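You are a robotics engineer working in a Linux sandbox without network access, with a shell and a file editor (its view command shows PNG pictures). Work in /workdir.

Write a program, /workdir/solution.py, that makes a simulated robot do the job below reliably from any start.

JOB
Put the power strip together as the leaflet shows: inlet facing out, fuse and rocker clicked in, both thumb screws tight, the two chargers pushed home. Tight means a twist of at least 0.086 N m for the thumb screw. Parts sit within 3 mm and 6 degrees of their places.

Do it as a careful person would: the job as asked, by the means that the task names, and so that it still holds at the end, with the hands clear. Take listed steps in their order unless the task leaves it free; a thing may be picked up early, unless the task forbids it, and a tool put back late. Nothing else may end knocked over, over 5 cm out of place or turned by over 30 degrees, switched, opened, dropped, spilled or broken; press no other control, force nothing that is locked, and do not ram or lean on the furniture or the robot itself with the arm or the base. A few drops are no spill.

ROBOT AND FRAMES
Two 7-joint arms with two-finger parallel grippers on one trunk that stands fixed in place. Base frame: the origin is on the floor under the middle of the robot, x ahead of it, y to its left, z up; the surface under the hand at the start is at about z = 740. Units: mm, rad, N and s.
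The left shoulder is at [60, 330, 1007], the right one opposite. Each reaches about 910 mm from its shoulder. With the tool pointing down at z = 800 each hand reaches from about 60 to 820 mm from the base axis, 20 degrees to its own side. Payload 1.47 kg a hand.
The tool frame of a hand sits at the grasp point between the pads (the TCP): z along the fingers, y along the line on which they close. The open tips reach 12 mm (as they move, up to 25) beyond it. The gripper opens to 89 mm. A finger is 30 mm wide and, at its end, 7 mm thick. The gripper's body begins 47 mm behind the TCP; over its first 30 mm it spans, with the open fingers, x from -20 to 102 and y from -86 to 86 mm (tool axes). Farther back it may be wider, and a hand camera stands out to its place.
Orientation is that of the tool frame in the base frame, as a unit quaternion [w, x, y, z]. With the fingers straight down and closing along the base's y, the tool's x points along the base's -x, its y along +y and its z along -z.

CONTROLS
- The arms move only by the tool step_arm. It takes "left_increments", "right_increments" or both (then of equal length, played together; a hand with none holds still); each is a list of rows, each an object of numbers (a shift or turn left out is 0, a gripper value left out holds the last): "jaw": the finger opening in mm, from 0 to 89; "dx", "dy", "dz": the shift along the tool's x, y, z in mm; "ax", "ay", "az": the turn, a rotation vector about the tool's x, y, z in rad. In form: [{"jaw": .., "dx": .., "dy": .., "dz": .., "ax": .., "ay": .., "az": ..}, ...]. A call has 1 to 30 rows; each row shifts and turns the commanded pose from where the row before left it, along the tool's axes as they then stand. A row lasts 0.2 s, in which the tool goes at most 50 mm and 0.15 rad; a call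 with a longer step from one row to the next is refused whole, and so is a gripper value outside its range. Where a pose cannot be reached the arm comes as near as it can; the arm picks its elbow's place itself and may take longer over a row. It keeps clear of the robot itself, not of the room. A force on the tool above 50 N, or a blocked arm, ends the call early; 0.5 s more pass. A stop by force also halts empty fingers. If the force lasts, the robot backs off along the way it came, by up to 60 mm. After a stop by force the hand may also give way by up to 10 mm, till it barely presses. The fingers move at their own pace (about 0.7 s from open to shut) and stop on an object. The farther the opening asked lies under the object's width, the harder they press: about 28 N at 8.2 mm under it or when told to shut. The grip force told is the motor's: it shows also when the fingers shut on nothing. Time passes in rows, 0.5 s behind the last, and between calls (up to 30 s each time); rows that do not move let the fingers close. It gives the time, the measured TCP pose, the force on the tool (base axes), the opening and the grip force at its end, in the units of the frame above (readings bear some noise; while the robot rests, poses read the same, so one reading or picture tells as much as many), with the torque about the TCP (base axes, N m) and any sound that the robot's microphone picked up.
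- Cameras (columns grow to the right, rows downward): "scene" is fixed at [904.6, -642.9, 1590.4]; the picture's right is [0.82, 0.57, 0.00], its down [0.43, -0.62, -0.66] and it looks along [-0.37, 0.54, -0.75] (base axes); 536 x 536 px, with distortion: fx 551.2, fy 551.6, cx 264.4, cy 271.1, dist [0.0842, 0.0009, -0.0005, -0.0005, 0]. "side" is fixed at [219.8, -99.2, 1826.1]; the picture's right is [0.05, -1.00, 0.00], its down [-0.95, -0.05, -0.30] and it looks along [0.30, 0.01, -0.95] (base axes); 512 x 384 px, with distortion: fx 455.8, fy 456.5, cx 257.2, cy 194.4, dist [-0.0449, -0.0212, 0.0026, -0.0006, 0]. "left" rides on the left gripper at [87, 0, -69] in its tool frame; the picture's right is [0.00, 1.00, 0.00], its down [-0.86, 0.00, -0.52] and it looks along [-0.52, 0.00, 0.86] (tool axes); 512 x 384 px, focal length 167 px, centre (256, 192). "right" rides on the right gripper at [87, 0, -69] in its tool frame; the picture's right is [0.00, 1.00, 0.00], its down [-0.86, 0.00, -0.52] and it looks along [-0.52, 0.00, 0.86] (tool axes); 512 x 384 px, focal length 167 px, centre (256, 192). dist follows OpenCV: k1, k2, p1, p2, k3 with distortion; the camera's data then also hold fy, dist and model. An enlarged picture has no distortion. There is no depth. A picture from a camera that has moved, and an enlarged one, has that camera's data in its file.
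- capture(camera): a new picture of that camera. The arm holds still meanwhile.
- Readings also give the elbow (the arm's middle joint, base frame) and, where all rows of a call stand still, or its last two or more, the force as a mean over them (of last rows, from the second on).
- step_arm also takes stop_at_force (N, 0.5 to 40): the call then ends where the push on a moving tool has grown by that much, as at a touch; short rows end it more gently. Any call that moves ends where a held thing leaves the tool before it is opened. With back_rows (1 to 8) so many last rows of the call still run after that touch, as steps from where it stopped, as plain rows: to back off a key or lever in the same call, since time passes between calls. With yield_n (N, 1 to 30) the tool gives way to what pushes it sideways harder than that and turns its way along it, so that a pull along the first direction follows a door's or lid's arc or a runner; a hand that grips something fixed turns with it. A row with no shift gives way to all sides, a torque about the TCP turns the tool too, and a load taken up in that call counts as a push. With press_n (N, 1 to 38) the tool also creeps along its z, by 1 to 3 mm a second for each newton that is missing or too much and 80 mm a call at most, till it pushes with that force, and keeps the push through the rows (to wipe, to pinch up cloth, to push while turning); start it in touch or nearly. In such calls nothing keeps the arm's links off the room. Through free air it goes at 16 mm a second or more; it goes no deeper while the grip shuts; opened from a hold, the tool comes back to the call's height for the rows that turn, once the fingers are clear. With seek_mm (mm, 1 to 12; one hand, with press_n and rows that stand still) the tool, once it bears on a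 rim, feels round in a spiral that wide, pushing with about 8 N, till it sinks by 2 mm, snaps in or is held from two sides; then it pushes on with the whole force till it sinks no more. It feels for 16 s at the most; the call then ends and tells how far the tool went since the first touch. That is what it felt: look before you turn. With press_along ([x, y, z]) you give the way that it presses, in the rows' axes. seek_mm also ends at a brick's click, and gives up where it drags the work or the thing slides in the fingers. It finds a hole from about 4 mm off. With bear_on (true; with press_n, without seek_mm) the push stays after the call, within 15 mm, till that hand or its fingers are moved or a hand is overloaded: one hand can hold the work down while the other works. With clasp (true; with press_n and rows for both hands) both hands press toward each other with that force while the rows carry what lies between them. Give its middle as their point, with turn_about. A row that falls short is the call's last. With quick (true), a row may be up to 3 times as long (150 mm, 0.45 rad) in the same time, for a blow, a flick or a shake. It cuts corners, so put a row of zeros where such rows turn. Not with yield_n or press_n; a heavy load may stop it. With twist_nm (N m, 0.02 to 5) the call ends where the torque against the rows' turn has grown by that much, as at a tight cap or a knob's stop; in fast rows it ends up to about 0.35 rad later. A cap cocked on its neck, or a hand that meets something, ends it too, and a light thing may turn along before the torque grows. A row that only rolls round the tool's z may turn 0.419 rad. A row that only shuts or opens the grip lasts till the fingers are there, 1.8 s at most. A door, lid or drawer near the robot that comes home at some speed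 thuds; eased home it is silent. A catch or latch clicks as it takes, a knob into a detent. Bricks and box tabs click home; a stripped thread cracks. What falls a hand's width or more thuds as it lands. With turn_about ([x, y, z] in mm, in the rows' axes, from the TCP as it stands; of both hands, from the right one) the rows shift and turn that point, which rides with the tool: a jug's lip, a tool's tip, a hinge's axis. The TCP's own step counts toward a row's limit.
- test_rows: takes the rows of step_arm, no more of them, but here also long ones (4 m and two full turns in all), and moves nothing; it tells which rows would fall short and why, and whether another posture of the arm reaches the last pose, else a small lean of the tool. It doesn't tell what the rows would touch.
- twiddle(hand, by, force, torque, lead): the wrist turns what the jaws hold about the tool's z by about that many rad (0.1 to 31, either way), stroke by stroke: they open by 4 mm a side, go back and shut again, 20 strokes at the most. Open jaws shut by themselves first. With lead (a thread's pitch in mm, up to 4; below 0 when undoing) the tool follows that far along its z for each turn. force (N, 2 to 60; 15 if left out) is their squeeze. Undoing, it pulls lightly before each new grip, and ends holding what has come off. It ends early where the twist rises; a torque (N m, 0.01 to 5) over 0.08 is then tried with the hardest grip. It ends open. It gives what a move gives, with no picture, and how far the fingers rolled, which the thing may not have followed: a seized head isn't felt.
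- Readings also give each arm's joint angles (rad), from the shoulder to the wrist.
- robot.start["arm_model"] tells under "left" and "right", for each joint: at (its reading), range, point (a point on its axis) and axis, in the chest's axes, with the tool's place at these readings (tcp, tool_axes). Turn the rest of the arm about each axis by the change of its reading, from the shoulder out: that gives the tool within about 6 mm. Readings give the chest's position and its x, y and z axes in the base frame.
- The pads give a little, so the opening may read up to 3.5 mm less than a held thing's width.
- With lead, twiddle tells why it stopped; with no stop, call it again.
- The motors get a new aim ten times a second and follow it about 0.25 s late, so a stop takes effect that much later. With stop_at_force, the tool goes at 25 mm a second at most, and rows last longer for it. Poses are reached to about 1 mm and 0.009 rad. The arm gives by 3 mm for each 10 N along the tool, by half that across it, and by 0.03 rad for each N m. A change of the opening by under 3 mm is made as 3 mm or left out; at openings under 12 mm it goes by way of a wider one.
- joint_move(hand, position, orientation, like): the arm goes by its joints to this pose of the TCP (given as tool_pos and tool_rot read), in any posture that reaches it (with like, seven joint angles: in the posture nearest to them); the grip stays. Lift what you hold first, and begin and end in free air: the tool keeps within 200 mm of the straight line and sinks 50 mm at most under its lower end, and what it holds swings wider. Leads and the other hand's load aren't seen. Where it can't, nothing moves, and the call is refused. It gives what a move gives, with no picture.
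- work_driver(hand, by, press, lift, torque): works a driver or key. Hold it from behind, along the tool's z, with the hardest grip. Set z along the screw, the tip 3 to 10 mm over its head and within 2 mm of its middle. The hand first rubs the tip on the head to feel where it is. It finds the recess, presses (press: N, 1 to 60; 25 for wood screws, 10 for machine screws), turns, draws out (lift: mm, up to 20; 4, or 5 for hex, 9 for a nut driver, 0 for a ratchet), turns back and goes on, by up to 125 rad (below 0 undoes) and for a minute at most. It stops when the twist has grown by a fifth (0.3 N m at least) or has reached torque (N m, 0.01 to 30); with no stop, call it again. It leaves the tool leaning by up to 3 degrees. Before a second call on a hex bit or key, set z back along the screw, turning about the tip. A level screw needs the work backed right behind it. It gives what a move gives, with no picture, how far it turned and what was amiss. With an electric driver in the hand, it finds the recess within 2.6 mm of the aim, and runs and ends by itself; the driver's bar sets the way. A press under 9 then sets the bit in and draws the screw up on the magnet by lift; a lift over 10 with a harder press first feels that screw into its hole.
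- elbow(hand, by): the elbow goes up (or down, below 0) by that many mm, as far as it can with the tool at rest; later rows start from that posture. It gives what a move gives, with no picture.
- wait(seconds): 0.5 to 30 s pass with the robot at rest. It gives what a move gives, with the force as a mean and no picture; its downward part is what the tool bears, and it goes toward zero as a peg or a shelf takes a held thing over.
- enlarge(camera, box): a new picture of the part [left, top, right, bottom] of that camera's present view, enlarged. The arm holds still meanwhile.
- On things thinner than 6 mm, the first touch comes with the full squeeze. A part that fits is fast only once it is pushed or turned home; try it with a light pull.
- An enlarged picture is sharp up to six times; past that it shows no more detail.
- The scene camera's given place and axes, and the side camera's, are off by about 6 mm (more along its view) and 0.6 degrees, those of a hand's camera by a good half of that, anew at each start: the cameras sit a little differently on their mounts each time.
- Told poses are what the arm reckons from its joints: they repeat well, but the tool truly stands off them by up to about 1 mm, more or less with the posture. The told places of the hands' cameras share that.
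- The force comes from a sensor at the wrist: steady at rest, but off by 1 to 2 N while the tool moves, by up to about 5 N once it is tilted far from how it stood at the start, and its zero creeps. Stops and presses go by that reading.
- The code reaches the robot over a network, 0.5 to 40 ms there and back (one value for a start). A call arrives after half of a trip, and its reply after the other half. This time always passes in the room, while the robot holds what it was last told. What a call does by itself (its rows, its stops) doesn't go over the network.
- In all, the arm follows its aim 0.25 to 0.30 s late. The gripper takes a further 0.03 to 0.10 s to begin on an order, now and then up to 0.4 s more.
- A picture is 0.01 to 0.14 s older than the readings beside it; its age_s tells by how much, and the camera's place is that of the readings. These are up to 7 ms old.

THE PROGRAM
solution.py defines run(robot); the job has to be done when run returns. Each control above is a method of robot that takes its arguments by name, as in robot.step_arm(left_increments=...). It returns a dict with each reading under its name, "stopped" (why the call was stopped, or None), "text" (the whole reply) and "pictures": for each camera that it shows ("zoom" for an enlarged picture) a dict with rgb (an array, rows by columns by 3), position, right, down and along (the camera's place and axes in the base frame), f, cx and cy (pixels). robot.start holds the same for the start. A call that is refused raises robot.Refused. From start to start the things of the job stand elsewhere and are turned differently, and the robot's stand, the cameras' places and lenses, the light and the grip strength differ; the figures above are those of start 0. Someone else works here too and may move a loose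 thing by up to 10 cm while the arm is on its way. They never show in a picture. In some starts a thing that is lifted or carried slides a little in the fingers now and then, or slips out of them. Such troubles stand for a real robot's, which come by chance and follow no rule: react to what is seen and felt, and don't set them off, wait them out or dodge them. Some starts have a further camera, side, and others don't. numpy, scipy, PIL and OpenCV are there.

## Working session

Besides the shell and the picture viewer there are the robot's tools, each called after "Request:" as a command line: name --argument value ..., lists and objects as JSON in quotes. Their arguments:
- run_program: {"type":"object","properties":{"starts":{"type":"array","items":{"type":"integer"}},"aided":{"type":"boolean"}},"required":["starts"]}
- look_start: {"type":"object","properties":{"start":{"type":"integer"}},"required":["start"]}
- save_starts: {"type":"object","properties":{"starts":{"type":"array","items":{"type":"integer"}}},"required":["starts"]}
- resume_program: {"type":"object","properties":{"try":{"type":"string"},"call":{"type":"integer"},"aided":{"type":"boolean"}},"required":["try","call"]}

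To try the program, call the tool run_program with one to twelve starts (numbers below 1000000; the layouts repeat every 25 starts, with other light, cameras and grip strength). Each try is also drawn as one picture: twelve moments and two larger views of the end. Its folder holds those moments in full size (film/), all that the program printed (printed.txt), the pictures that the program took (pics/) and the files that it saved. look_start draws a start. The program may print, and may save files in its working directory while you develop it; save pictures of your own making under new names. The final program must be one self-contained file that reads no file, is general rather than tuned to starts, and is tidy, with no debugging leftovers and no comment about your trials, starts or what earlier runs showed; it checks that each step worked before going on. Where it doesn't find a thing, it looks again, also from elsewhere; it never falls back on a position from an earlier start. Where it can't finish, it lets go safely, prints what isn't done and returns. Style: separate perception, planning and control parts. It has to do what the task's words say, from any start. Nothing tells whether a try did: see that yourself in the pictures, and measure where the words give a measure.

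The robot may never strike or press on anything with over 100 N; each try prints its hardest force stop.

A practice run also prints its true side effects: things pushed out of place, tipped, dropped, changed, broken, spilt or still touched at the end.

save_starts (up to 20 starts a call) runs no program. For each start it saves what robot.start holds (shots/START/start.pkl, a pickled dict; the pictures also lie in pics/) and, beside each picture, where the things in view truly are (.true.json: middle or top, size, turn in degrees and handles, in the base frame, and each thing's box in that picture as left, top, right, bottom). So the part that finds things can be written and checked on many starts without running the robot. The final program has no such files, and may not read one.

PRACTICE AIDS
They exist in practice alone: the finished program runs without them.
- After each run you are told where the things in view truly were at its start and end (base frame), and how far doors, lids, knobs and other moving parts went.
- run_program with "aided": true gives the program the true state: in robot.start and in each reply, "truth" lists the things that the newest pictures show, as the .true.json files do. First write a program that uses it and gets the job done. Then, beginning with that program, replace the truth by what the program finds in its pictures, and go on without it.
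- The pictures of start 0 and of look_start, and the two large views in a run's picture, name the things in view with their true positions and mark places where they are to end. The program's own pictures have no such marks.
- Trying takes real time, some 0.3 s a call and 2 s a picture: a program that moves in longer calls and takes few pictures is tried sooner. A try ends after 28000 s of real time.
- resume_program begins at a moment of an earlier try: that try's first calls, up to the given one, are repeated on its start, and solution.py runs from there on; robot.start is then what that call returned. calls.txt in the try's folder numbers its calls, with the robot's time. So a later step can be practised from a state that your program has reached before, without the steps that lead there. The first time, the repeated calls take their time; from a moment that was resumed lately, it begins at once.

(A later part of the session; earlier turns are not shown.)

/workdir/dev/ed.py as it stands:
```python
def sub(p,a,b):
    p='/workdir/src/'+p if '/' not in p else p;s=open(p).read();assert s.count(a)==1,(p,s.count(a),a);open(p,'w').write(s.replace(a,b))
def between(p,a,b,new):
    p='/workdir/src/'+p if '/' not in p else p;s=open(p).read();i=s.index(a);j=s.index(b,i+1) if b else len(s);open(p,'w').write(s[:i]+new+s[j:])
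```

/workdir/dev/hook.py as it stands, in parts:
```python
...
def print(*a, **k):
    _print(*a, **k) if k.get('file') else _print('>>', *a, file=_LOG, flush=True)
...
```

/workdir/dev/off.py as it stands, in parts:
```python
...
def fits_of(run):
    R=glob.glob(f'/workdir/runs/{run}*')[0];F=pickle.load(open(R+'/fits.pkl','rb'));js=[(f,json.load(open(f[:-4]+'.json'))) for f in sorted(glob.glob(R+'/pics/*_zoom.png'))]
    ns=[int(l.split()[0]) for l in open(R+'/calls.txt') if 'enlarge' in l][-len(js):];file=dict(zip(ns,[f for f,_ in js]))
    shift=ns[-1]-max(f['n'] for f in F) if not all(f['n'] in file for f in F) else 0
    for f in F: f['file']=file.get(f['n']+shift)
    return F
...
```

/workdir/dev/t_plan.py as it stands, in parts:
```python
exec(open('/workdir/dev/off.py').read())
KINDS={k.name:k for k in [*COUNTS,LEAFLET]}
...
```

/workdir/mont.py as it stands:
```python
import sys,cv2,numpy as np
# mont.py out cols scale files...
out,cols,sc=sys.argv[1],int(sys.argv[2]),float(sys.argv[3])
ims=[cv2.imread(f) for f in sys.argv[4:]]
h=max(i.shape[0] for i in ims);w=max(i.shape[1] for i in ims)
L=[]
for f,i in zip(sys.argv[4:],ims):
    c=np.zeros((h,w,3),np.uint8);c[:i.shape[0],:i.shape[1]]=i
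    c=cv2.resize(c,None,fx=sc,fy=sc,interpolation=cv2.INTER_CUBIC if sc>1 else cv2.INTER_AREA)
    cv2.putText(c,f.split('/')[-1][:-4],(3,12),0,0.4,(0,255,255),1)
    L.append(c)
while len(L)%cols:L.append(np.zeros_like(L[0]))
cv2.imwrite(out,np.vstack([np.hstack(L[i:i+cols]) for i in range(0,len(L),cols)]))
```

View /workdir/v/a.png

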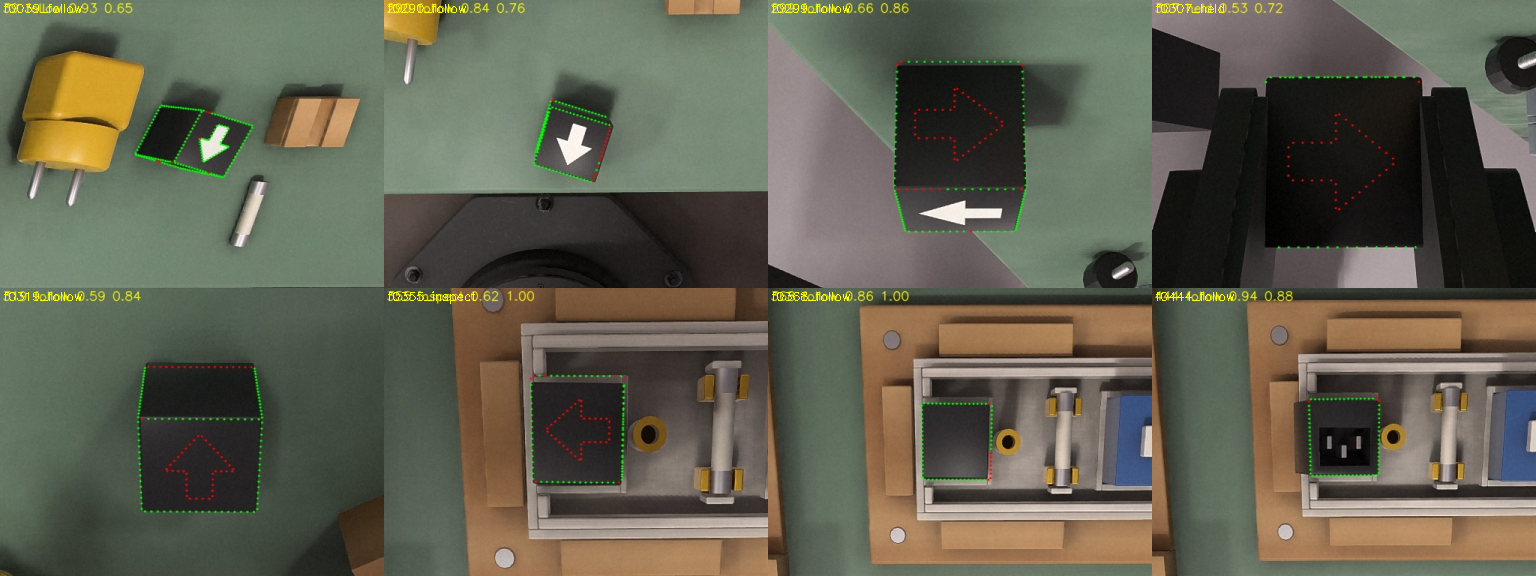

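```bash
cd /workdir && grep -n "inlet" runs/016_start1303/log.txt | grep "fit#\|ident" | cut -c1-150 | head -20; grep -h REFUSED runs/016_*/log.txt | cut -c1-250 | sed 's/[0-9.-]\+/N/g' | sort | uniq -c; sed -n 400,452p runs/016_start1303/log.txt | cut -c1-170
```

```text
33:  ident#45 inlet e0.23 c0.33 seen0.99 s0.11 [397. 361. 752.] [-0.03 -0.03  1.  ]
34:  ident#46 inlet e0.40 c0.21 seen0.71 s0.16 [443. -21. 761.] [ 0.01  0.03 -1.  ]
35:  ident#47 inlet e0.33 c0.38 seen1.00 s0.17 [280. 245. 753.] [-0.08  1.   -0.03]
66:  fit#73 follow inlet e0.51 c0.63 seen1.00 d [-4.02  1.85  0.38] [0.43 0.66 0.09] at [209.91 427.99 751.86] 
67:  ident#73 inlet e0.51 c0.63 seen1.00 s0.36 [210. 428. 752.] [ 1.  0. -0.]
68:  ident#74 inlet e0.23 c0.27 seen1.00 s0.11 [709.  82. 751.] [0.01 0.05 1.  ]
69:  ident#75 inlet e0.15 c0.92 seen1.00 s0.14 [226. -95. 753.] [-0.05  0.06  1.  ]
70:  ident#76 inlet e0.12 c0.74 seen0.84 s0.09 [225. 116. 752.] [-0.03  0.06  1.  ]
102:  fit#100 follow inlet e0.90 c0.73 seen0.77 d [0.08 0.1  0.08] [ 0.48 -0.03  0.05] at [ 310.96 -245.48  752.46] 
103:  ident#100 inlet e0.90 c0.73 seen0.77 s0.72 [ 311. -245.  752.] [ 0. -0.  1.]
104:  fit#101 follow inlet e0.23 c0.97 seen1.00 d [-0.06  0.17 -0.06] [ 0.21  1.77 -0.92] at [224.36 -67.95 751.85] 
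105:  ident#101 inlet e0.23 c0.97 seen1.00 s0.22 [224. -68. 752.] [1. 0. 0.]
106:  fit#102 follow inlet e0.38 c0.58 seen1.00 d [1.62 1.   4.15] [-3.22  0.35  1.04] at [ 432.13 -192.01  767.2 ] 
107:  ident#102 inlet e0.38 c0.58 seen1.00 s0.26 [ 432. -192.  767.] [-0.03  0.99  0.11]
108:  ident#103 inlet e0.35 c0.45 seen1.00 s0.20 [247. -29. 751.] [ 0.99 -0.1  -0.04]
117:  ident#126 inlet e0.09 c0.42 seen1.00 s0.05 [ 450. -720.  753.] [ 0.01 -0.04  1.  ]
118:  fit#127 follow inlet e0.85 c0.60 seen1.00 d [ 0.05 -0.21  0.56] [0.5  0.31 0.04] at [ 311.26 -245.43  752.45] 
119:  ident#127 inlet e0.85 c0.60 seen1.00 s0.59 [ 311. -245.  752.] [ 0. -0.  1.]
120:  ident#128 inlet e0.57 c0.15 seen0.76 s0.20 [ 418. -190.  763.] [-0.05  1.    0.01]
121:  ident#129 inlet e0.35 c0.12 seen0.81 s0.12 [ 418. -142.  762.] [-0.07  0.02  1.  ]
     45   REFUSED joint_move it found no way there; nothing moved
  #351 t459.3 join r n0 j  [ 299.6 -385.9  831.3] F [-0.3 -0.1  0.2] w 88.7 0.0 dq 0.06
  fit#352 follow socket cup e0.83 c0.99 seen1.00 d [-0.66  0.23 -0.32] [ 0.02 -0.01  0.22] at [ 299.32 -386.28  757.98] 
  #353 t460.8 step r n3 j58.0  [ 299.7 -386.1  831.3] F [-0.4 -0.1  0.2] w 58.0 0.0 
  #354 t461.6 step r n1 j  [ 299.7 -386.1  831.4] F [-0.3  0.   0.2] w 58.0 0.1 
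  #355 t464.4 step r n11 j {'stop_at_force': 5} [ 299.5 -386.5  780.4] F [-0.6  0.1  0.2] w 58.0 0.0 
  #356 t465.9 step r n4 j0.0  [ 299.5 -386.5  780.3] F [-0.2  0.2  0.2] w 44.0 27.9 
  #357 t467.3 step r n4 j  [ 299.  -386.1  811.2] F [-0.2  0.1 -0.1] w 44.0 27.8 
  fit#358 held socket cup e0.69 c0.97 seen0.87 d [-0.58  0.01 -0.24] [-0.07 -0.03 -0.73] at [ 299.22 -386.34  787.94] 0.69/0.69
  REFUSED joint_move it found no way there; nothing moved
  #359 t469.2 step r n5 j  [ 299.  -386.2  851. ] F [-0.2  0.2 -0.3] w 44.0 27.5 
  REFUSED joint_move it found no way there; nothing moved
  #360 t470.8 step r n5 j  [ 299.6 -386.7  890.8] F [-0.6  0.  -0.3] w 44.0 27.7 
  REFUSED joint_move it found no way there; nothing moved
  #361 t472.4 step r n5 j  [ 299.3 -386.3  930.8] F [-0.5  0.2 -0.4] w 44.0 28.0 
  REFUSED joint_move it found no way there; nothing moved
  #362 t474.0 step r n5 j  [ 298.9 -386.6  971.1] F [-0.3  0.3 -0.1] w 44.0 28.0 
>> socket cup: no free way was found for the arm
  FORGET socket cup [ 299. -386.  948.] assemble
  #363 t475.4 step r n4 j  [ 298.7 -386.2 1000.6] F [-0.5  0.4 -0.3] w 44.0 28.4 
  #364 t476.9 join r n0 j  [ 319.7 -380.5  830.9] F [-0.4  0.2  0.1] w 44.0 28.7 dq 0.03
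  #365 t482.1 step r n30 j {'stop_at_force': 3.5} [ 319.7 -380.3  780.3] F [-0.5  0.4  0.8] w 44.0 27.7  stopped in row 23 (right hand): force
  #366 t483.2 step r n2 j56.0  [ 319.7 -380.2  780.3] F [-0.3  0.3  0.2] w 55.6 0.1 
  #367 t484.8 step r n5 j  [ 320.1 -380.4  825.3] F [-0.6  0.3 -0.1] w 55.6 0.1 
  #368 t486.4 step r n3 j89.0  [ 320.3 -380.4  825.1] F [-0.5  0.4  0.1] w 88.4 0.0 
== state 9b call 368 cpu 124
STEP 9 socket cup
  #369 t488.7 join r n0 j  [ 468.6 -407.6 1171. ] F [-1.7 -1.  -3. ] w 88.4 0.1 dq 0.02
  #370 t490.9 join r n0 j  [ 246.2 -380.2  986.8] F [-0.8  0.2  0.6] w 88.4 0.1 dq 0.01
  fit#375 follow socket cup e0.96 c1.00 seen1.00 d [ 0.08 -0.03 -1.13] [-0.09 -0.22 -0.  ] at [ 320.75 -380.74  759.06] 
  ident#375 socket cup e0.96 c1.00 seen1.00 s0.96 [ 321. -381.  759.] [-0.  0.  1.]
 plan socket cup [ 320.75 -380.74  759.06] 0.1s ('right', 'w', 44.0, 'lean', 0, 0, 'cost', 1.52, True, array([ 0.  ,  0.  , 22.91]))
  #376 t493.6 join r n0 j  [ 480.  -489.1  942.7] F [-2.1  0.3  0.6] w 88.4 0.0 dq 0.05
  #377 t495.6 join r n0 j  [ 320.4 -380.3  832.6] F [-0.6  0.   0. ] w 88.4 0.1 dq 0.03
  fit#378 follow socket cup e0.85 c1.00 seen1.00 d [-1.16 -0.46 -1.28] [ 0.01 -0.03  0.03] at [ 319.59 -381.21  757.78] 
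  #379 t497.4 step r n3 j58.0  [ 320.5 -380.4  832.5] F [-0.4  0.  -0.1] w 58.5 0.0 
  #380 t498.1 step r n1 j  [ 319.9 -381.3  832.2] F [-0.5  0.3  0.1] w 58.5 0.0 
  #381 t500.9 step r n11 j {'stop_at_force': 5} [ 319.3 -380.8  780.8] F [-0.7  0.   0.1] w 58.5 0.2 
  #382 t502.7 step r n4 j0.0  [ 319.2 -380.8  780.9] F [-0.6  0.   0.3] w 44.0 27.6 
  #383 t504.1 step r n4 j  [ 319.8 -381.   810.8] F [-0.8  0.1 -0.2] w 44.0 26.9 
  fit#384 held socket cup e0.69 c0.98 seen0.87 d [-0.76  0.06 -0.09] [-0.33 -0.07  0.06] at [ 320.35 -380.77  787.42] 0.69/0.69
  REFUSED joint_move it found no way there; nothing moved
  #385 t505.9 step r n5 j  [ 319.4 -381.1  850.7] F [-0.5  0.1 -0.3] w 44.0 28.1 
  REFUSED joint_move it found no way there; nothing moved
  #386 t507.5 step r n5 j  [ 319.5 -380.9  890.4] F [-0.7  0.4 -0.4] w 44.0 27.4 
  #387 t509.1 join r n0 j  [ 483.3 -407.7  850.5] F [-1.6  0.1  0.4] w 44.0 28.1 dq 0.02
  REFUSED joint_move it found no way there; nothing moved
  #388 t510.7 step r n5 j  [ 482.8 -406.4  890.9] F [-1.6  0.3  0.4] w 44.0 28.4 
  REFUSED joint_move it found no way there; nothing moved
  #389 t512.4 step r n5 j  [ 482.1 -407.5  930.8] F [-1.3  0.2  0.2] w 44.0 28.1 
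>> socket cup: no free way was found for the arm
  FORGET socket cup [ 492. -411.  911.] assemble
  #390 t513.8 step r n4 j  [ 482.5 -406.6  960.5] F [-1.5  0.   0.5] w 44.0 27.9 
  #391 t515.3 join r n0 j  [ 489.8 -417.6  836.7] F [-1.9  0.1  0.2] w 44.0 27.8 dq 0.04
```

```bash
cd /workdir && sed -n 357,372p runs/016_start1303/calls.txt | cut -c1-250; grep -n "inlet" runs/016_start1303/log.txt | grep "fit#\|ident\|plan" | cut -c1-150 | sed -n 21,40p
```

```text
357 467.3 s step_arm
358 467.4 s enlarge
359 469.2 s step_arm
360 470.8 s step_arm
361 472.4 s step_arm
362 474.0 s step_arm
363 475.4 s step_arm
364 476.9 s joint_move
365 482.1 s step_arm
366 483.2 s step_arm
367 484.8 s step_arm
368 486.4 s step_arm
369 488.7 s joint_move
370 490.9 s joint_move
371 490.9 s enlarge
372 490.9 s enlarge
125:  ident#139 inlet e0.10 c0.83 seen1.00 s0.09 [ 722. -145.  752.] [ 0.02 -0.    1.  ]
126:  ident#140 inlet e0.16 c0.55 seen0.59 s0.10 [ 675. -197.  752.] [-1.    0.05 -0.02]
127:  fit#141 follow inlet e0.88 c0.90 seen0.47 d [-0.1   0.08 -0.1 ] [ 0.36 -0.03  0.  ] at [ 311.43 -245.94  752.52] 
128:  ident#141 inlet e0.88 c0.90 seen0.47 s0.81 [ 311. -246.  753.] [-0.  0.  1.]
129:  fit#142 follow inlet e0.48 c0.46 seen1.00 d [ 0.27 -1.04  0.58] [ 1.11 -0.43 -0.96] at [ 431.93 -149.43  765.69] 
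130:  ident#142 inlet e0.48 c0.46 seen1.00 s0.28 [ 432. -149.  766.] [-0.  0.  1.]
285: plan inlet [ 311.43 -245.94  752.52] 2.2s ('left', 'w', 26.0, 'lean', 0, 0, 'cost', 1.3, True, array([-0.  ,  0.  , 27.82]))
287:  fit#265 follow inlet e0.68 c0.80 seen1.00 d [ 0.33 -0.03  0.53] [-0.   -0.06  0.58] at [ 311.75 -245.97  753.06] 
293:  fit#271 held inlet e0.54 c0.88 seen0.69 d [-0.6  -0.04  1.09] [-0.49  0.88 -0.24] at [ 310.7  -245.5   782.08] 0.46/0.54
295:  fit#273 held inlet e0.57 c0.53 seen0.69 d [-0.08  0.14  0.1 ] [ 0.14  0.09 -0.09] at [435.3   64.81 826.76] 0.57/0.59
298:  fit#276 held inlet e0.56 c0.54 seen0.70 d [-0.07  0.04  0.09] [0.28 0.05 0.03] at [435.89  64.   806.41] 0.56/0.56
306:  fit#283 inspect inlet e0.61 c0.55 seen0.88 d [-0.05  0.01  0.09] [-0.04  0.02  0.2 ] at [435.42  63.84 765.91] 0.61/0.62
```

```bash
cd /workdir/runs/016_start1303 && python3 ../../mont.py ../../v/a.png 4 0.7 f0100_*.jpg f0141_*.jpg f0265_*.jpg f0283_*.jpg f0073_*.jpg f0142*.jpg f0102*.jpg; sed -n 490,600p log.txt | cut -c1-170
```

```text
  fit#425 inspect socket cup e0.93 c0.98 seen1.00 d [-0.38  0.09 -0.02] [0.03 0.   0.32] at [ 434.82 -188.69  771.63] 0.93/0.94
  misfit [-0.09 -0.38 -0.02  0.32]
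== state 10 call 425 cpu 128
STEP 10 cover
 plan cover [ 548.27 -141.22  757.  ] 1.5s ('right', 'w', 58.0, 'lean', 0, 0, 'cost', 1.12, True, array([-0.  ,  0.  , 11.21]))
  #426 t577.0 join r n0 j  [ 548.5 -140.8  818. ] F [-0.5  0.1 -0.1] w 88.4 0.2 dq 0.01
  fit#427 follow cover e0.91 c1.00 seen0.81 d [0.43 1.23 0.1 ] [ 0.05 -0.   -0.04] at [ 548.7  -139.99  757.09] 
  #428 t578.7 step r n2 j72.0  [ 548.6 -141.   817.9] F [-0.4  0.1  0. ] w 71.6 0.1 
  #429 t579.5 step r n1 j  [ 549.1 -140.   818.2] F [-0.5  0.1  0.2] w 71.6 0.0 
  #430 t582.1 step r n10 j {'stop_at_force': 5} [ 549.3 -140.2  768.4] F [-0.2  0.1  0. ] w 71.6 0.1 
  #431 t583.6 step r n4 j0.0  [ 549.2 -140.2  768.5] F [-1.6  0.   2.6] w 58.0 27.6 
  #432 t585.0 step r n4 j  [ 548.7 -139.9  798.3] F [-0.4  0.  -1.4] w 58.0 27.7 
  fit#433 held cover e0.85 c0.95 seen0.62 d [-0.48  0.08 -0.04] [0.26 0.02 0.  ] at [ 548.54 -139.52  787.04] 0.85/0.85
  #434 t586.3 join r n0 j  [ 548.5 -139.6  838.4] F [-0.7  0.  -1.1] w 58.0 28.1 dq 0.02
  #435 t587.5 join r n0 j  [434.9 -81.9 841.8] F [-0.3  0.1 -1.2] w 58.0 27.8 dq 0.04
  fit#436 held cover e0.85 c0.89 seen0.62 d [ 0.04 -0.01  0.  ] [ 0.12  0.   -0.01] at [434.86 -81.49 830.3 ] 0.85/0.85
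  fit#437 locate base e0.00 c0.00 seen0.00 d [0. 0. 0.] [0. 0. 0.] at [435.29 -80.8  747.  ] 
  #438 t589.2 step r n4 j {'stop_at_force': 5} [435.4 -81.5 822.2] F [-0.3  0.3 -1.1] w 58.0 27.5 
  fit#439 held cover e0.85 c0.90 seen0.62 d [ 0.03 -0.01  0.  ] [ 0.01  0.   -0.  ] at [435.03 -81.3  810.83] 0.85/0.85
  #440 t593.7 step r n30 j {'stop_at_force': 3.5} [435.7 -81.  804.5] F [-0.4 -0.1  0.2] w 58.0 27.4  stopped in row 19 (right hand): force
  high 17.28
  #441 t612.1 step r n2 j {'press_n': 8, 'seek_mm': 3, 'press_along': [0.01, -0.01, 1.0]} [436.6 -85.1 795.8] F [ 6.6 -0.2  4.8] w 58.5 27.9  the right tool went since th
  high 8.58
  #442 t613.9 step r n6 j  [433.1 -86.  837.9] F [-0.4  0.1 -1.3] w 58.5 28.0 
  fit#443 held cover e0.80 c0.89 seen0.58 d [ 3.17 -0.05 -1.31] [ 0.1  -3.41 -0.85] at [432.78 -89.27 827.93] 0.42/0.80
  fit#444 locate base e0.00 c0.00 seen0.00 d [0. 0. 0.] [0. 0. 0.] at [435.29 -80.8  747.  ] 
  #445 t615.7 step r n5 j {'stop_at_force': 5} [431.9 -78.7 816.4] F [-0.3 -0.1  0.1] w 58.5 27.9 
  fit#446 held cover e0.79 c0.92 seen0.57 d [ 0.01  0.03 -0.  ] [-0.06  0.03 -0.01] at [431.48 -82.1  806.05] 0.79/0.79
  #447 t617.1 step r n29 j {'stop_at_force': 3.5} [432.7 -78.4 816.1] F [-0.3 -0.1  0.7] w 58.5 27.9  stopped in row 4 (right hand): force
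  high 30.4
  #448 t634.3 step r n2 j {'press_n': 8, 'seek_mm': 3, 'press_along': [-0.06, -0.02, 1.0]} [433.  -78.4 815.1] F [1.2 1.5 6.9] w 58.5 28.1  the right tool went since the 
  high 29.36
  #449 t635.7 step r n4 j  [429.6 -81.3 836. ] F [-0.3  0.5 -1.2] w 58.5 28.1 
  fit#450 held cover e0.76 c0.90 seen0.58 d [-0.01  0.01 -0.04] [0.03 0.18 0.2 ] at [429.37 -84.9  826.23] 0.76/0.76
  fit#451 locate base e0.00 c0.00 seen0.00 d [0. 0. 0.] [0. 0. 0.] at [435.29 -80.8  747.  ] 
  #452 t637.6 step r n5 j {'stop_at_force': 5} [432.7 -80.4 816.3] F [-0.5  0.   1. ] w 58.5 27.9 
  fit#453 held cover e0.79 c0.87 seen0.58 d [ 0.05 -0.01 -0.02] [0.01 0.05 0.02] at [432.49 -84.   806.66] 0.79/0.79
  #454 t639.3 step r n29 j {'stop_at_force': 3.5} [432.4 -80.4 816. ] F [-0.2  0.3  1.3] w 58.5 27.8  stopped in row 4 (right hand): force
  high 30.35
  #455 t656.4 step r n2 j {'press_n': 8, 'seek_mm': 3, 'press_along': [-0.06, -0.01, 1.0]} [435.1 -78.7 814.3] F [1.1 0.2 5.9] w 58.0 27.7  the right tool went since the 
  high 28.64
  #456 t657.8 step r n4 j  [432.7 -80.2 836.9] F [-0.5  0.2 -1.2] w 58.0 28.1 
  fit#457 held cover e0.76 c0.90 seen0.58 d [-0.    0.01  0.02] [ 0.13 -0.22  0.2 ] at [432.55 -83.8  826.91] 0.76/0.77
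>> cover: the cover doesn't go into its seat
  FORGET cover [433. -84. 827.] assemble
  #458 t659.4 step r n4 j  [433.6 -80.1 867.3] F [-0.5  0.2 -1. ] w 58.0 28.9 
  #459 t660.7 join r n0 j  [560.7 -76.7 817. ] F [-0.3  0.5 -1. ] w 58.0 28.2 dq 0.01
  #460 t665.9 step r n30 j {'stop_at_force': 3.5} [561.  -76.7 767.1] F [-0.6  0.2  0.9] w 58.0 27.7  stopped in row 23 (right hand): force
  #461 t667.1 step r n2 j70.0  [559.9 -77.6 767.4] F [-0.4  0.2  0.4] w 70.4 0.0 
  #462 t668.7 step r n5 j  [560.2 -77.8 811.7] F [-0.9  0.1 -0.1] w 70.4 0.0 
  #463 t669.8 step r n2 j89.0  [560.2 -77.7 812.1] F [-0.3  0.   0.2] w 88.7 0.1 
== state 10b call 463 cpu 133
STEP 10 cover
  #464 t672.3 join r n0 j  [487.  -76.6 986.9] F [-0.7  0.2  0.6] w 88.7 0.1 dq 0.17
  fit#469 follow cover e0.97 c0.99 seen1.00 d [ 0.07 -0.01 -0.38] [-0.04 -0.26 -0.  ] at [559.96 -80.8  756.92] 
  ident#469 cover e0.97 c0.99 seen1.00 s0.96 [560. -81. 757.] [ 0. -0.  1.]
 plan cover [559.96 -80.8  756.92] 0.0s ('left', 'w', 58.0, 'lean', 0, 0, 'cost', 1.17, True, array([ 0.  ,  0.  , 11.21]))
  #470 t674.9 join r n0 j  [ 289.5 -470.  1020. ] F [-0.3  0.4  0.2] w 88.7 0.1 dq 0.02
  #471 t677.2 join l n0 j  [537.4 294.8 995.9] F [-0.5 -0.4 -0.3] w 88.7 0.0 dq 0.06
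  #472 t679.5 join l n0 j  [560.  -81.  818.1] F [-0.1 -0.2  0. ] w 88.7 0.0 dq 0.01
  fit#473 follow cover e0.92 c0.94 seen0.88 d [0.27 0.24 0.4 ] [-0.11 -0.    0.06] at [560.23 -80.56 757.32] 
  #474 t681.0 step l n2 j72.0  [559.7 -80.7 818.3] F [-0.3 -0.5 -0.2] w 71.6 0.1 
  #475 t681.8 step l n1 j  [560.2 -79.9 818. ] F [-0.3 -0.4 -0.3] w 71.6 0.1 
  #476 t684.3 step l n10 j {'stop_at_force': 5} [560.3 -80.7 767.6] F [-0.3 -0.5 -0.2] w 71.6 0.1 
  #477 t686.1 step l n4 j0.0  [560.2 -80.7 768.8] F [ 0.2 -1.2  1.8] w 58.0 27.8 
  #478 t687.5 step l n4 j  [559.9 -80.1 797.6] F [-0.2 -0.6 -1.7] w 58.0 28.1 
  fit#479 held cover e0.86 c0.99 seen0.45 d [ 0.6  -0.05  0.21] [-0.12 -0.09  0.17] at [559.91 -79.7  786.3 ] 0.86/0.85
  #480 t688.7 join l n0 j  [559.3 -81.  836.8] F [-0.3 -0.4 -1.8] w 58.0 27.5 dq 0.01
  #481 t690.0 join l n0 j  [435.  -81.2 842.9] F [-0.2 -0.4 -1.7] w 58.0 27.7 dq 0.01
  fit#482 held cover e0.84 c0.98 seen0.45 d [-0.04 -0.01  0.11] [-0.04 -0.05  0.02] at [434.66 -80.97 831.42] 0.84/0.84
  fit#483 locate base e0.00 c0.00 seen0.00 d [0. 0. 0.] [0. 0. 0.] at [435.29 -80.8  747.  ] 
  #484 t691.7 step l n4 j {'stop_at_force': 5} [435.4 -81.3 822.3] F [-0.2 -0.5 -1.4] w 58.0 27.5 
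  fit#485 held cover e0.85 c0.98 seen0.45 d [-0.14  0.04  0.05] [-0.08  0.   -0.02] at [435.54 -80.94 810.99] 0.85/0.86
  #486 t694.3 step l n30 j {'stop_at_force': 3.5} [435.3 -81.7 816.5] F [-0.1 -0.5 -0.5] w 58.0 28.2  stopped in row 9 (left hand): force
  high 28.87
  #487 t711.4 step l n2 j {'press_n': 8, 'seek_mm': 3, 'press_along': [0.0, -0.0, 1.0]} [436.8 -83.  815. ] F [2.7 0.5 7. ] w 58.0 27.6  the left tool went since the firs
  high 27.37
  #488 t712.8 step l n4 j  [433.5 -82.  836.2] F [ 0.2 -0.3 -1.7] w 58.0 28.0 
  fit#489 held cover e0.86 c0.97 seen0.45 d [ 0.09 -0.02  0.01] [-0.02 -0.01  0.01] at [433.34 -81.89 825.1 ] 0.86/0.86
  fit#490 locate base e0.00 c0.00 seen0.00 d [0. 0. 0.] [0. 0. 0.] at [435.29 -80.8  747.  ] 
  #491 t714.6 step l n5 j {'stop_at_force': 5} [432.1 -81.3 818.1] F [ 0.4 -0.7  0.9] w 58.0 27.8 
  fit#492 held cover e0.84 c0.98 seen0.44 d [0.   0.01 0.04] [-0.   -0.01 -0.  ] at [431.66 -81.04 806.44] 0.84/0.84
  #493 t716.3 step l n29 j {'stop_at_force': 3.5} [432.1 -80.8 818. ] F [ 0.2 -0.7  1.1] w 58.0 27.5  stopped in row 4 (left hand): force
  high 30.32
  #494 t733.5 step l n2 j {'press_n': 8, 'seek_mm': 3, 'press_along': [0.0, 0.02, 1.0]} [434.7 -80.2 816.9] F [1.6 0.  6.5] w 58.0 27.6  the left tool went since the firs
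  high 29.22
  #495 t734.8 step l n4 j  [433.4 -78.6 837.3] F [ 0.1 -0.4 -1.8] w 58.0 27.9 
  fit#496 held cover e0.86 c0.97 seen0.45 d [-0.03 -0.03  0.  ] [-0.09 -0.05 -0.04] at [432.96 -78.3  825.88] 0.86/0.85
  fit#497 locate base e0.00 c0.00 seen0.00 d [0. 0. 0.] [0. 0. 0.] at [435.29 -80.8  747.  ] 
  #498 t736.8 step l n5 j {'stop_at_force': 5} [433.6 -79.4 817.7] F [-0.1 -0.2 -1.7] w 58.0 27.7 
  fit#499 held cover e0.86 c0.96 seen0.44 d [ 0.    0.03 -0.02] [-0.07 -0.06 -0.02] at [433.11 -78.83 806.47] 0.86/0.87
  #500 t738.4 step l n28 j {'stop_at_force': 3.5} [434.8 -80.  817.2] F [ 0.1 -0.5 -0.3] w 58.0 27.9  stopped in row 4 (left hand): force
  high 29.54
  #501 t755.6 step l n2 j {'press_n': 8, 'seek_mm': 3, 'press_along': [0.0, 0.02, 1.0]} [435.9 -79.6 815.5] F [ 1.6 -1.7  5.2] w 58.0 27.9  the left tool went since the f
  high 27.84
  #502 t756.9 step l n4 j  [433.8 -77.6 837.2] F [ 0.2 -0.2 -1.7] w 58.0 27.2 
  fit#503 held cover e0.85 c0.98 seen0.44 d [-0.02 -0.01  0.01] [ 0.05 -0.04 -0.01] at [433.9  -77.01 825.79] 0.85/0.85
>> cover: the cover doesn't go into its seat
  FORGET cover [434. -77. 826.] assemble
  #504 t758.5 step l n4 j  [434.3 -77.4 867.5] F [ 0.2 -0.2 -1.6] w 58.0 27.5 
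  #505 t759.8 join l n0 j  [559.6 -81.3 819.5] F [-0.2 -0.3 -1.4] w 58.0 27.9 dq 0.03
  #506 t765.0 step l n30 j {'stop_at_force': 3.5} [560.7 -81.  769.3] F [-0.4  0.1 -0.4] w 58.0 27.8  stopped in row 24 (left hand): force
  #507 t766.2 step l n2 j70.0  [560.7 -80.9 769.3] F [-0.2 -0.3 -0.5] w 70.4 0.0 
  #508 t767.8 step l n5 j  [560.  -80.4 814.3] F [ 0.1 -0.1 -0.5] w 70.4 0.0 
  #509 t769.0 step l n2 j89.0  [560.1 -80.5 814.5] F [ 0.1 -0.3 -0.3] w 88.7 0.0 
== state 10c call 509 cpu 137
STEP 10 cover
  #510 t771.9 join l n0 j  [538.  293.9 992.9] F [-0.1 -0.4 -0.3] w 88.7 0.1 dq 0.06
  #511 t774.0 join l n0 j  [ 290.   469.2 1020.2] F [-0.1 -0.3 -0.3] w 88.7 0.1 dq 0.01
  #512 t775.7 join r n0 j  [487.1 -79.9 987.7] F [-0.9  0.4  0.3] w 88.7 0.1 dq 0.03
  fit#517 follow cover e0.97 c1.00 seen1.00 d [ 0.03  0.   -0.35] [-0.08 -0.1  -0.  ] at [560.56 -80.28 756.89] 
```

View /workdir/v/a.png

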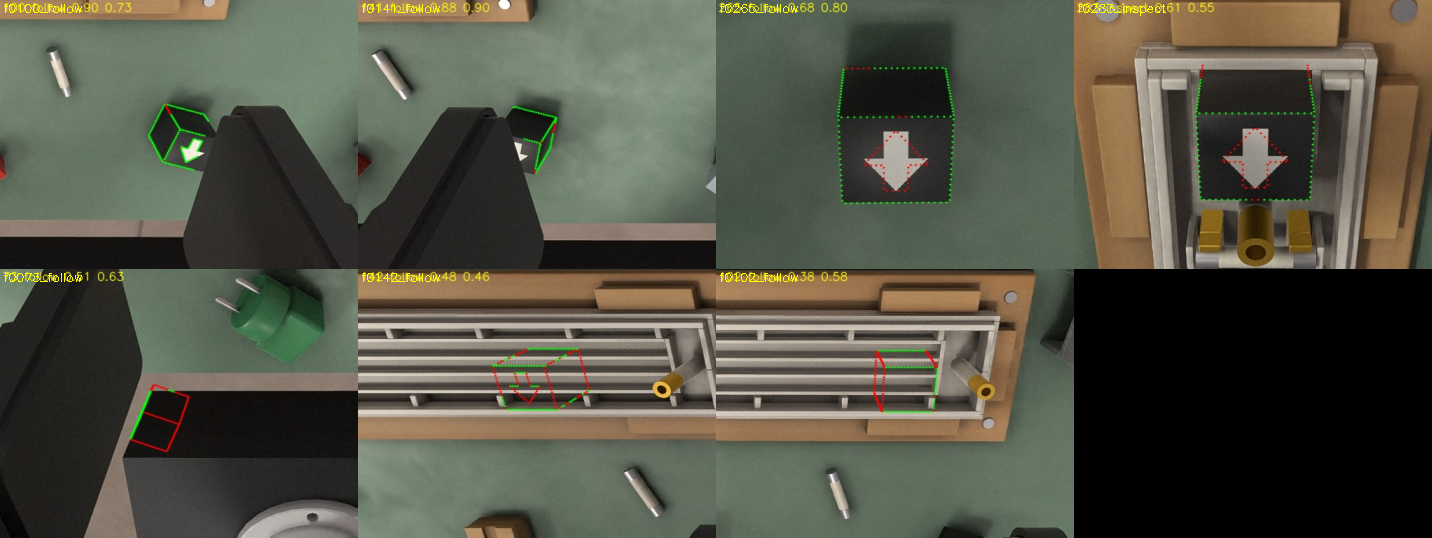

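```bash
cd /workdir/runs/016_start1303 && sed -n 600,690p log.txt | grep "high\|held\|seek\|3.5}\|plan\|misfit" | cut -c1-150; python3 - <<'E'
import glob,cv2,numpy as np
ns=[int(l.split()[0]) for l in open('calls.txt') if 'enlarge' in l];fs=sorted(glob.glob('pics/*_zoom.png'));print(len(ns),len(fs))
F=dict(zip(ns[-len(fs):],fs))
a=[cv2.imread(F[n]) for n in (465,466,467,468)]
cv2.imwrite('../../v/b.png',np.vstack([np.hstack(a[:2]),np.hstack(a[2:])]))
E
python3 ../../mont.py ../../v/a.png 2 1 f0439*.jpg f0485*.jpg
```

```text
 plan cover [560.56 -80.28 756.89] 0.0s ('left', 'w', 58.0, 'lean', 30, 30, 'cost', 1.87, True, array([-0.  ,  0.  , 16.81]))
  fit#527 held cover e0.89 c0.96 seen0.56 d [-0.45  0.15 -0.06] [ 0.24 -0.    0.03] at [560.34 -80.18 786.74] 0.89/0.91
  fit#530 held cover e0.90 c0.93 seen0.56 d [ 0.01 -0.09 -0.03] [ 0.06 -0.01  0.08] at [435.26 -80.89 830.97] 0.90/0.91
  fit#533 held cover e0.91 c0.94 seen0.56 d [-0.02 -0.05 -0.05] [0.02 0.   0.01] at [435.75 -81.52 810.51] 0.91/0.91
  #534 t800.1 step l n30 j {'stop_at_force': 3.5} [435.7 -72.7 818.8] F [-0.3 -0.4 -0.4] w 58.0 27.6  stopped in row 10 (left hand): force
  high 28.13
  #535 t817.3 step l n2 j {'press_n': 8, 'seek_mm': 3, 'press_along': [-0.51, -0.0, 0.86]} [436.6 -73.6 817.9] F [2.2 0.3 7.1] w 58.0 27.7  the left t
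  high 27.25
  fit#537 held cover e0.90 c0.93 seen0.56 d [ 0.04  0.04 -0.01] [ 0.07 -0.02  0.03] at [432.47 -81.52 825.53] 0.90/0.91
  fit#540 held cover e0.91 c0.94 seen0.56 d [ 0.   -0.08 -0.06] [0.   0.   0.03] at [431.39 -80.94 806.08] 0.91/0.91
  #541 t822.0 step l n28 j {'stop_at_force': 3.5} [431.5 -72.5 820.4] F [-0.3  0.1  0.5] w 58.0 27.8  stopped in row 4 (left hand): force
  high 29.79
  #542 t839.1 step l n2 j {'press_n': 8, 'seek_mm': 3, 'press_along': [-0.5, -0.02, 0.86]} [432.1 -76.4 817.5] F [4.2 0.  5.9] w 58.0 28.6  the left t
  high 27.05
  fit#544 held cover e0.90 c0.94 seen0.56 d [ 0.24  0.03 -0.18] [ 0.08  0.21 -0.02] at [426.31 -84.86 828.63] 0.90/0.91
  fit#547 held cover e0.93 c0.93 seen0.56 d [-0.04 -0.02 -0.07] [0.02 0.08 0.03] at [429.7  -81.56 806.75] 0.93/0.93
  #548 t844.4 step l n29 j {'stop_at_force': 3.5} [430.8 -73.  820.9] F [0.5 0.5 0.8] w 58.0 27.4  stopped in row 5 (left hand): force
  high 30.54
  #549 t861.6 step l n2 j {'press_n': 8, 'seek_mm': 3, 'press_along': [-0.49, -0.02, 0.87]} [427.9 -73.8 820.5] F [ 1.7 -0.4  6.3] w 58.0 27.4  the le
  high 30.16
  fit#551 held cover e0.91 c0.95 seen0.56 d [ 0.08  0.04 -0.08] [ 0.09  0.13 -0.03] at [425.42 -80.52 827.25] 0.91/0.91
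  #554 t871.1 step l n30 j {'stop_at_force': 3.5} [560.  -72.1 771.6] F [-1.   0.3  0.8] w 58.0 28.0  stopped in row 24 (left hand): force
 plan cover [559.15 -81.31 756.92] 0.0s ('right', 'w', 58.0, 'lean', 30, 30, 'cost', 1.91, True, array([ 0.  ,  0.  , 16.81]))
  fit#573 held cover e0.91 c0.95 seen0.51 d [ 0.66 -0.05  0.25] [-0.18 -0.12 -0.15] at [559.48 -82.24 787.35] 0.91/0.91
  fit#575 held cover e0.89 c0.95 seen0.52 d [0.04 0.   0.08] [-0.1  -0.04 -0.04] at [434.9  -80.99 831.58] 0.89/0.90
  fit#578 held cover e0.88 c0.93 seen0.51 d [-0.05  0.05  0.04] [-0.11  0.02 -0.1 ] at [434.42 -81.23 811.  ] 0.88/0.88
  #579 t903.5 step r n30 j {'stop_at_force': 3.5} [436.1 -90.6 806.3] F [ 0.  -0.3 -1.4] w 58.0 28.0  stopped in row 20 (right hand): force
  high 15.82
  #580 t910.3 step r n2 j {'press_n': 8, 'seek_mm': 3, 'press_along': [-0.51, 0.01, 0.86]} [435.  -90.7 793.3] F [ 1.2  0.8 -0.6] w 58.0 27.5  the rig
  high 2.37
  fit#582 held cover e0.90 c0.95 seen0.51 d [ 0.29 -0.01  0.19] [-0.09  2.46 -0.07] at [435.34 -82.44 833.08] 0.72/0.90
  fit#585 held cover e0.90 c0.91 seen0.51 d [-0.11  0.03  0.05] [-0.04  0.06 -0.05] at [435.76 -81.41 811.15] 0.90/0.90
  #586 t920.9 step r n30 j {'stop_at_force': 3.5} [435.2 -89.7 792.5] F [ 1.   0.1 -2.1] w 58.0 28.1 
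  #587 t922.2 step r n3 j {'stop_at_force': 3.5} [435.5 -89.9 791.9] F [-0.5  0.   0.7] w 58.0 27.8  stopped in row 3 (right hand): force
  high 0.75
  misfit [ 2.25 -1.   -0.08  0.18]
398 398
```

View /workdir/v/b.png

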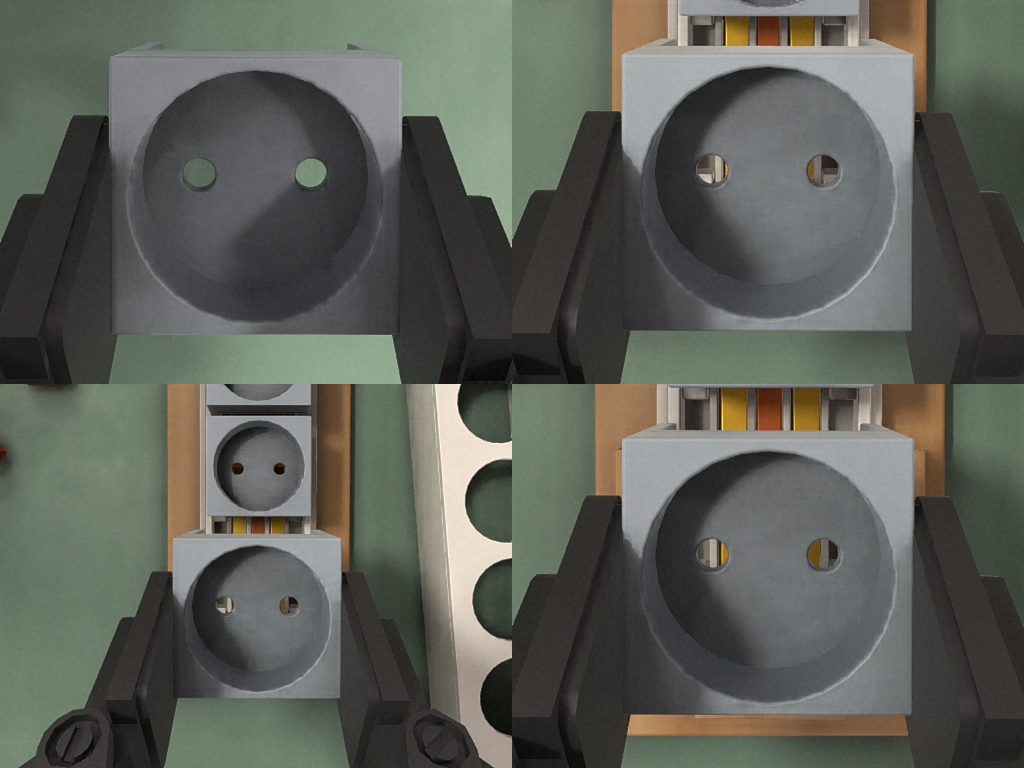

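```bash
cd /workdir/runs/016_start1303 && grep -n " 672.3 s\| 509.1 s\| 515.3 s\| 505.9 s\| 577.0 s" calls.txt; sed -n 383,392p calls.txt; grep -c REFUSED log.txt; tail -1 calls.txt; sed -n 452,470p log.txt | cut -c1-150
```

```text
385:385 505.9 s step_arm
387:387 509.1 s joint_move
391:391 515.3 s joint_move
426:426 577.0 s joint_move
427:427 577.0 s enlarge
464:464 672.3 s joint_move
465:465 672.3 s enlarge
466:466 672.3 s enlarge
467:467 672.3 s enlarge
468:468 672.3 s enlarge
383 504.1 s step_arm
384 504.1 s enlarge
385 505.9 s step_arm
386 507.5 s step_arm
387 509.1 s joint_move
388 510.7 s step_arm
389 512.4 s step_arm
390 513.8 s step_arm
391 515.3 s joint_move
392 520.3 s step_arm
29
980 1768.0 s joint_move
  #391 t515.3 join r n0 j  [ 489.8 -417.6  836.7] F [-1.9  0.1  0.2] w 44.0 27.8 dq 0.04
  #392 t520.3 step r n30 j {'stop_at_force': 3.5} [ 489.3 -417.1  788.3] F [-1.5  0.4  1.7] w 44.0 28.2  stopped in row 23 (right hand): force
  #393 t521.5 step r n2 j56.0  [ 489.3 -417.1  788.3] F [-1.7  0.1  1. ] w 55.6 0.2 
  #394 t523.1 step r n5 j  [ 488.7 -416.7  833.5] F [-1.6  0.3  0.6] w 55.6 0.1 
  #395 t524.6 step r n3 j89.0  [ 488.7 -416.6  833.4] F [-1.6  0.4  0.7] w 88.4 0.0 
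== state 9c call 395 cpu 126
STEP 9 socket cup
  #396 t527.3 join r n0 j  [ 416.  -417.5  987.5] F [-0.9  0.2  0.4] w 88.4 0.1 dq 0.01
  fit#401 follow socket cup e0.94 c1.00 seen1.00 d [ 0.12  0.05 -0.97] [ 0.23 -0.17  0.01] at [ 507.01 -423.51  758.96] 
  ident#401 socket cup e0.94 c1.00 seen1.00 s0.94 [ 507. -424.  759.] [ 0. -0.  1.]
 plan socket cup [ 507.01 -423.51  758.96] 0.4s ('right', 'w', 44.0, 'lean', 30, 30, 'cost', 1.97, True, array([-0.  ,  0.  , 26.82]))
  #402 t532.3 join r n0 j  [ 515.8 -414.1  832.7] F [-0.2 -0.2 -1.2] w 88.4 0.0 dq 0.01
  fit#403 follow socket cup e0.90 c1.00 seen1.00 d [-0.22  0.09 -0.22] [-0.04  0.06  0.06] at [ 506.79 -423.43  758.74] 
  #404 t534.1 step r n3 j58.0  [ 516.6 -413.5  832.5] F [-0.3 -0.4 -1.2] w 57.6 0.1 
  #405 t534.8 step r n1 j  [ 516.6 -413.5  832.5] F [-0.3 -0.4 -1.2] w 57.6 0.0 
  #406 t537.6 step r n11 j {'stop_at_force': 5} [ 516.4 -413.9  781.3] F [-0.2 -0.4 -1.2] w 57.6 0.1 
  #407 t539.2 step r n4 j0.0  [ 516.3 -413.9  781.4] F [-0.3 -0.3 -1.2] w 44.0 28.3 
  #408 t540.6 step r n4 j  [ 515.6 -413.6  811.2] F [-0.1 -0.3 -1.6] w 44.0 28.1 
  fit#409 held socket cup e0.82 c1.00 seen0.85 d [-0.63 -0.04 -0.3 ] [ 0.23 -0.04 -0.  ] at [ 506.85 -423.37  787.78] 0.82/0.82
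```

```bash
cd /workdir/runs/016_start1303 && ls pics | grep png | sed -n '1,8p;395,410p' | tr '\n' ' '; grep -c enlarge calls.txt; ls pics | grep -c png; cd /workdir; cat dev/data.py | head -20
```

```text
000_left.png 000_right.png 000_scene.png 000_side.png 001_zoom.png 002_zoom.png 003_zoom.png 005_zoom.png 982_zoom.png 983_zoom.png 984_zoom.png 985_zoom.png 986_zoom.png 987_zoom.png 989_zoom.png 997_zoom.png 398
402
import glob,json,cv2,numpy as np
STARTS=(101,228,354,406,532,659,712,840,916,1017,1120,1224)
def rawpic(f):
    d=json.load(open(f[:-4]+'.json'));d['rgb']=cv2.imread(f)[:,:,::-1].copy();d['file']=f;return d
def zooms(run): return sorted(glob.glob(f'/workdir/runs/{run}/pics/*_zoom.png'))
def truth(s):
    th={}
    for f in glob.glob(f'/workdir/shots/{s%25}/pics/*.true.json'):
        for t in json.load(open(f))['things']: th[(t['name'],tuple(t['centre']))]=t
    return list(th.values())
```

```bash
cd /workdir && python3 - <<'E'
exec(open('dev/ed.py').read())
sub('dev/off.py',"for f in sorted(glob.glob(R+'/pics/*_zoom.png'))]","for f in sorted(glob.glob(R+'/pics/*_zoom.png'),key=lambda f:int(f.split('/')[-1][:-9]))]")
E
cat > dev/pic.py <<'E'
#!/usr/bin/env python3
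# dev/pic.py RUNGLOB cols scale call...   (call 'pN' = panorama from N..N+3) -> v/a.png
import glob,cv2,numpy as np,sys
R=glob.glob(f'/workdir/runs/{sys.argv[1]}*')[0];cols,sc=int(sys.argv[2]),float(sys.argv[3])
ns=[int(l.split()[0]) for l in open(R+'/calls.txt') if 'enlarge' in l];fs=sorted(glob.glob(R+'/pics/*_zoom.png'),key=lambda f:int(f.split('/')[-1][:-9]));F=dict(zip(ns[-len(fs):],fs));L=[]
for a in sys.argv[4:]:
    if a[0]=='p': n=int(a[1:]);t=[cv2.imread(F[n+k]) for k in range(4)];im=np.vstack([np.hstack(t[:2]),np.hstack(t[2:])])
    elif a[0]=='f': im=cv2.imread(glob.glob(f'{R}/f{int(a[1:]):04d}_*')[0])
    else: im=cv2.imread(F[int(a)])
    im=cv2.resize(im,(int(512*sc),int(384*sc)),interpolation=cv2.INTER_AREA);cv2.putText(im,a,(3,im.shape[0]-5),0,.5,(255,255,0),1);L.append(im)
while len(L)%cols:L.append(np.zeros_like(L[0]))
cv2.imwrite('/workdir/v/a.png',np.vstack([np.hstack(L[i:i+cols]) for i in range(0,len(L),cols)]))
E
chmod +x dev/pic.py; dev/pic.py '016*1303' 2 1.5 p465 p397
```

```text
(no output)
```

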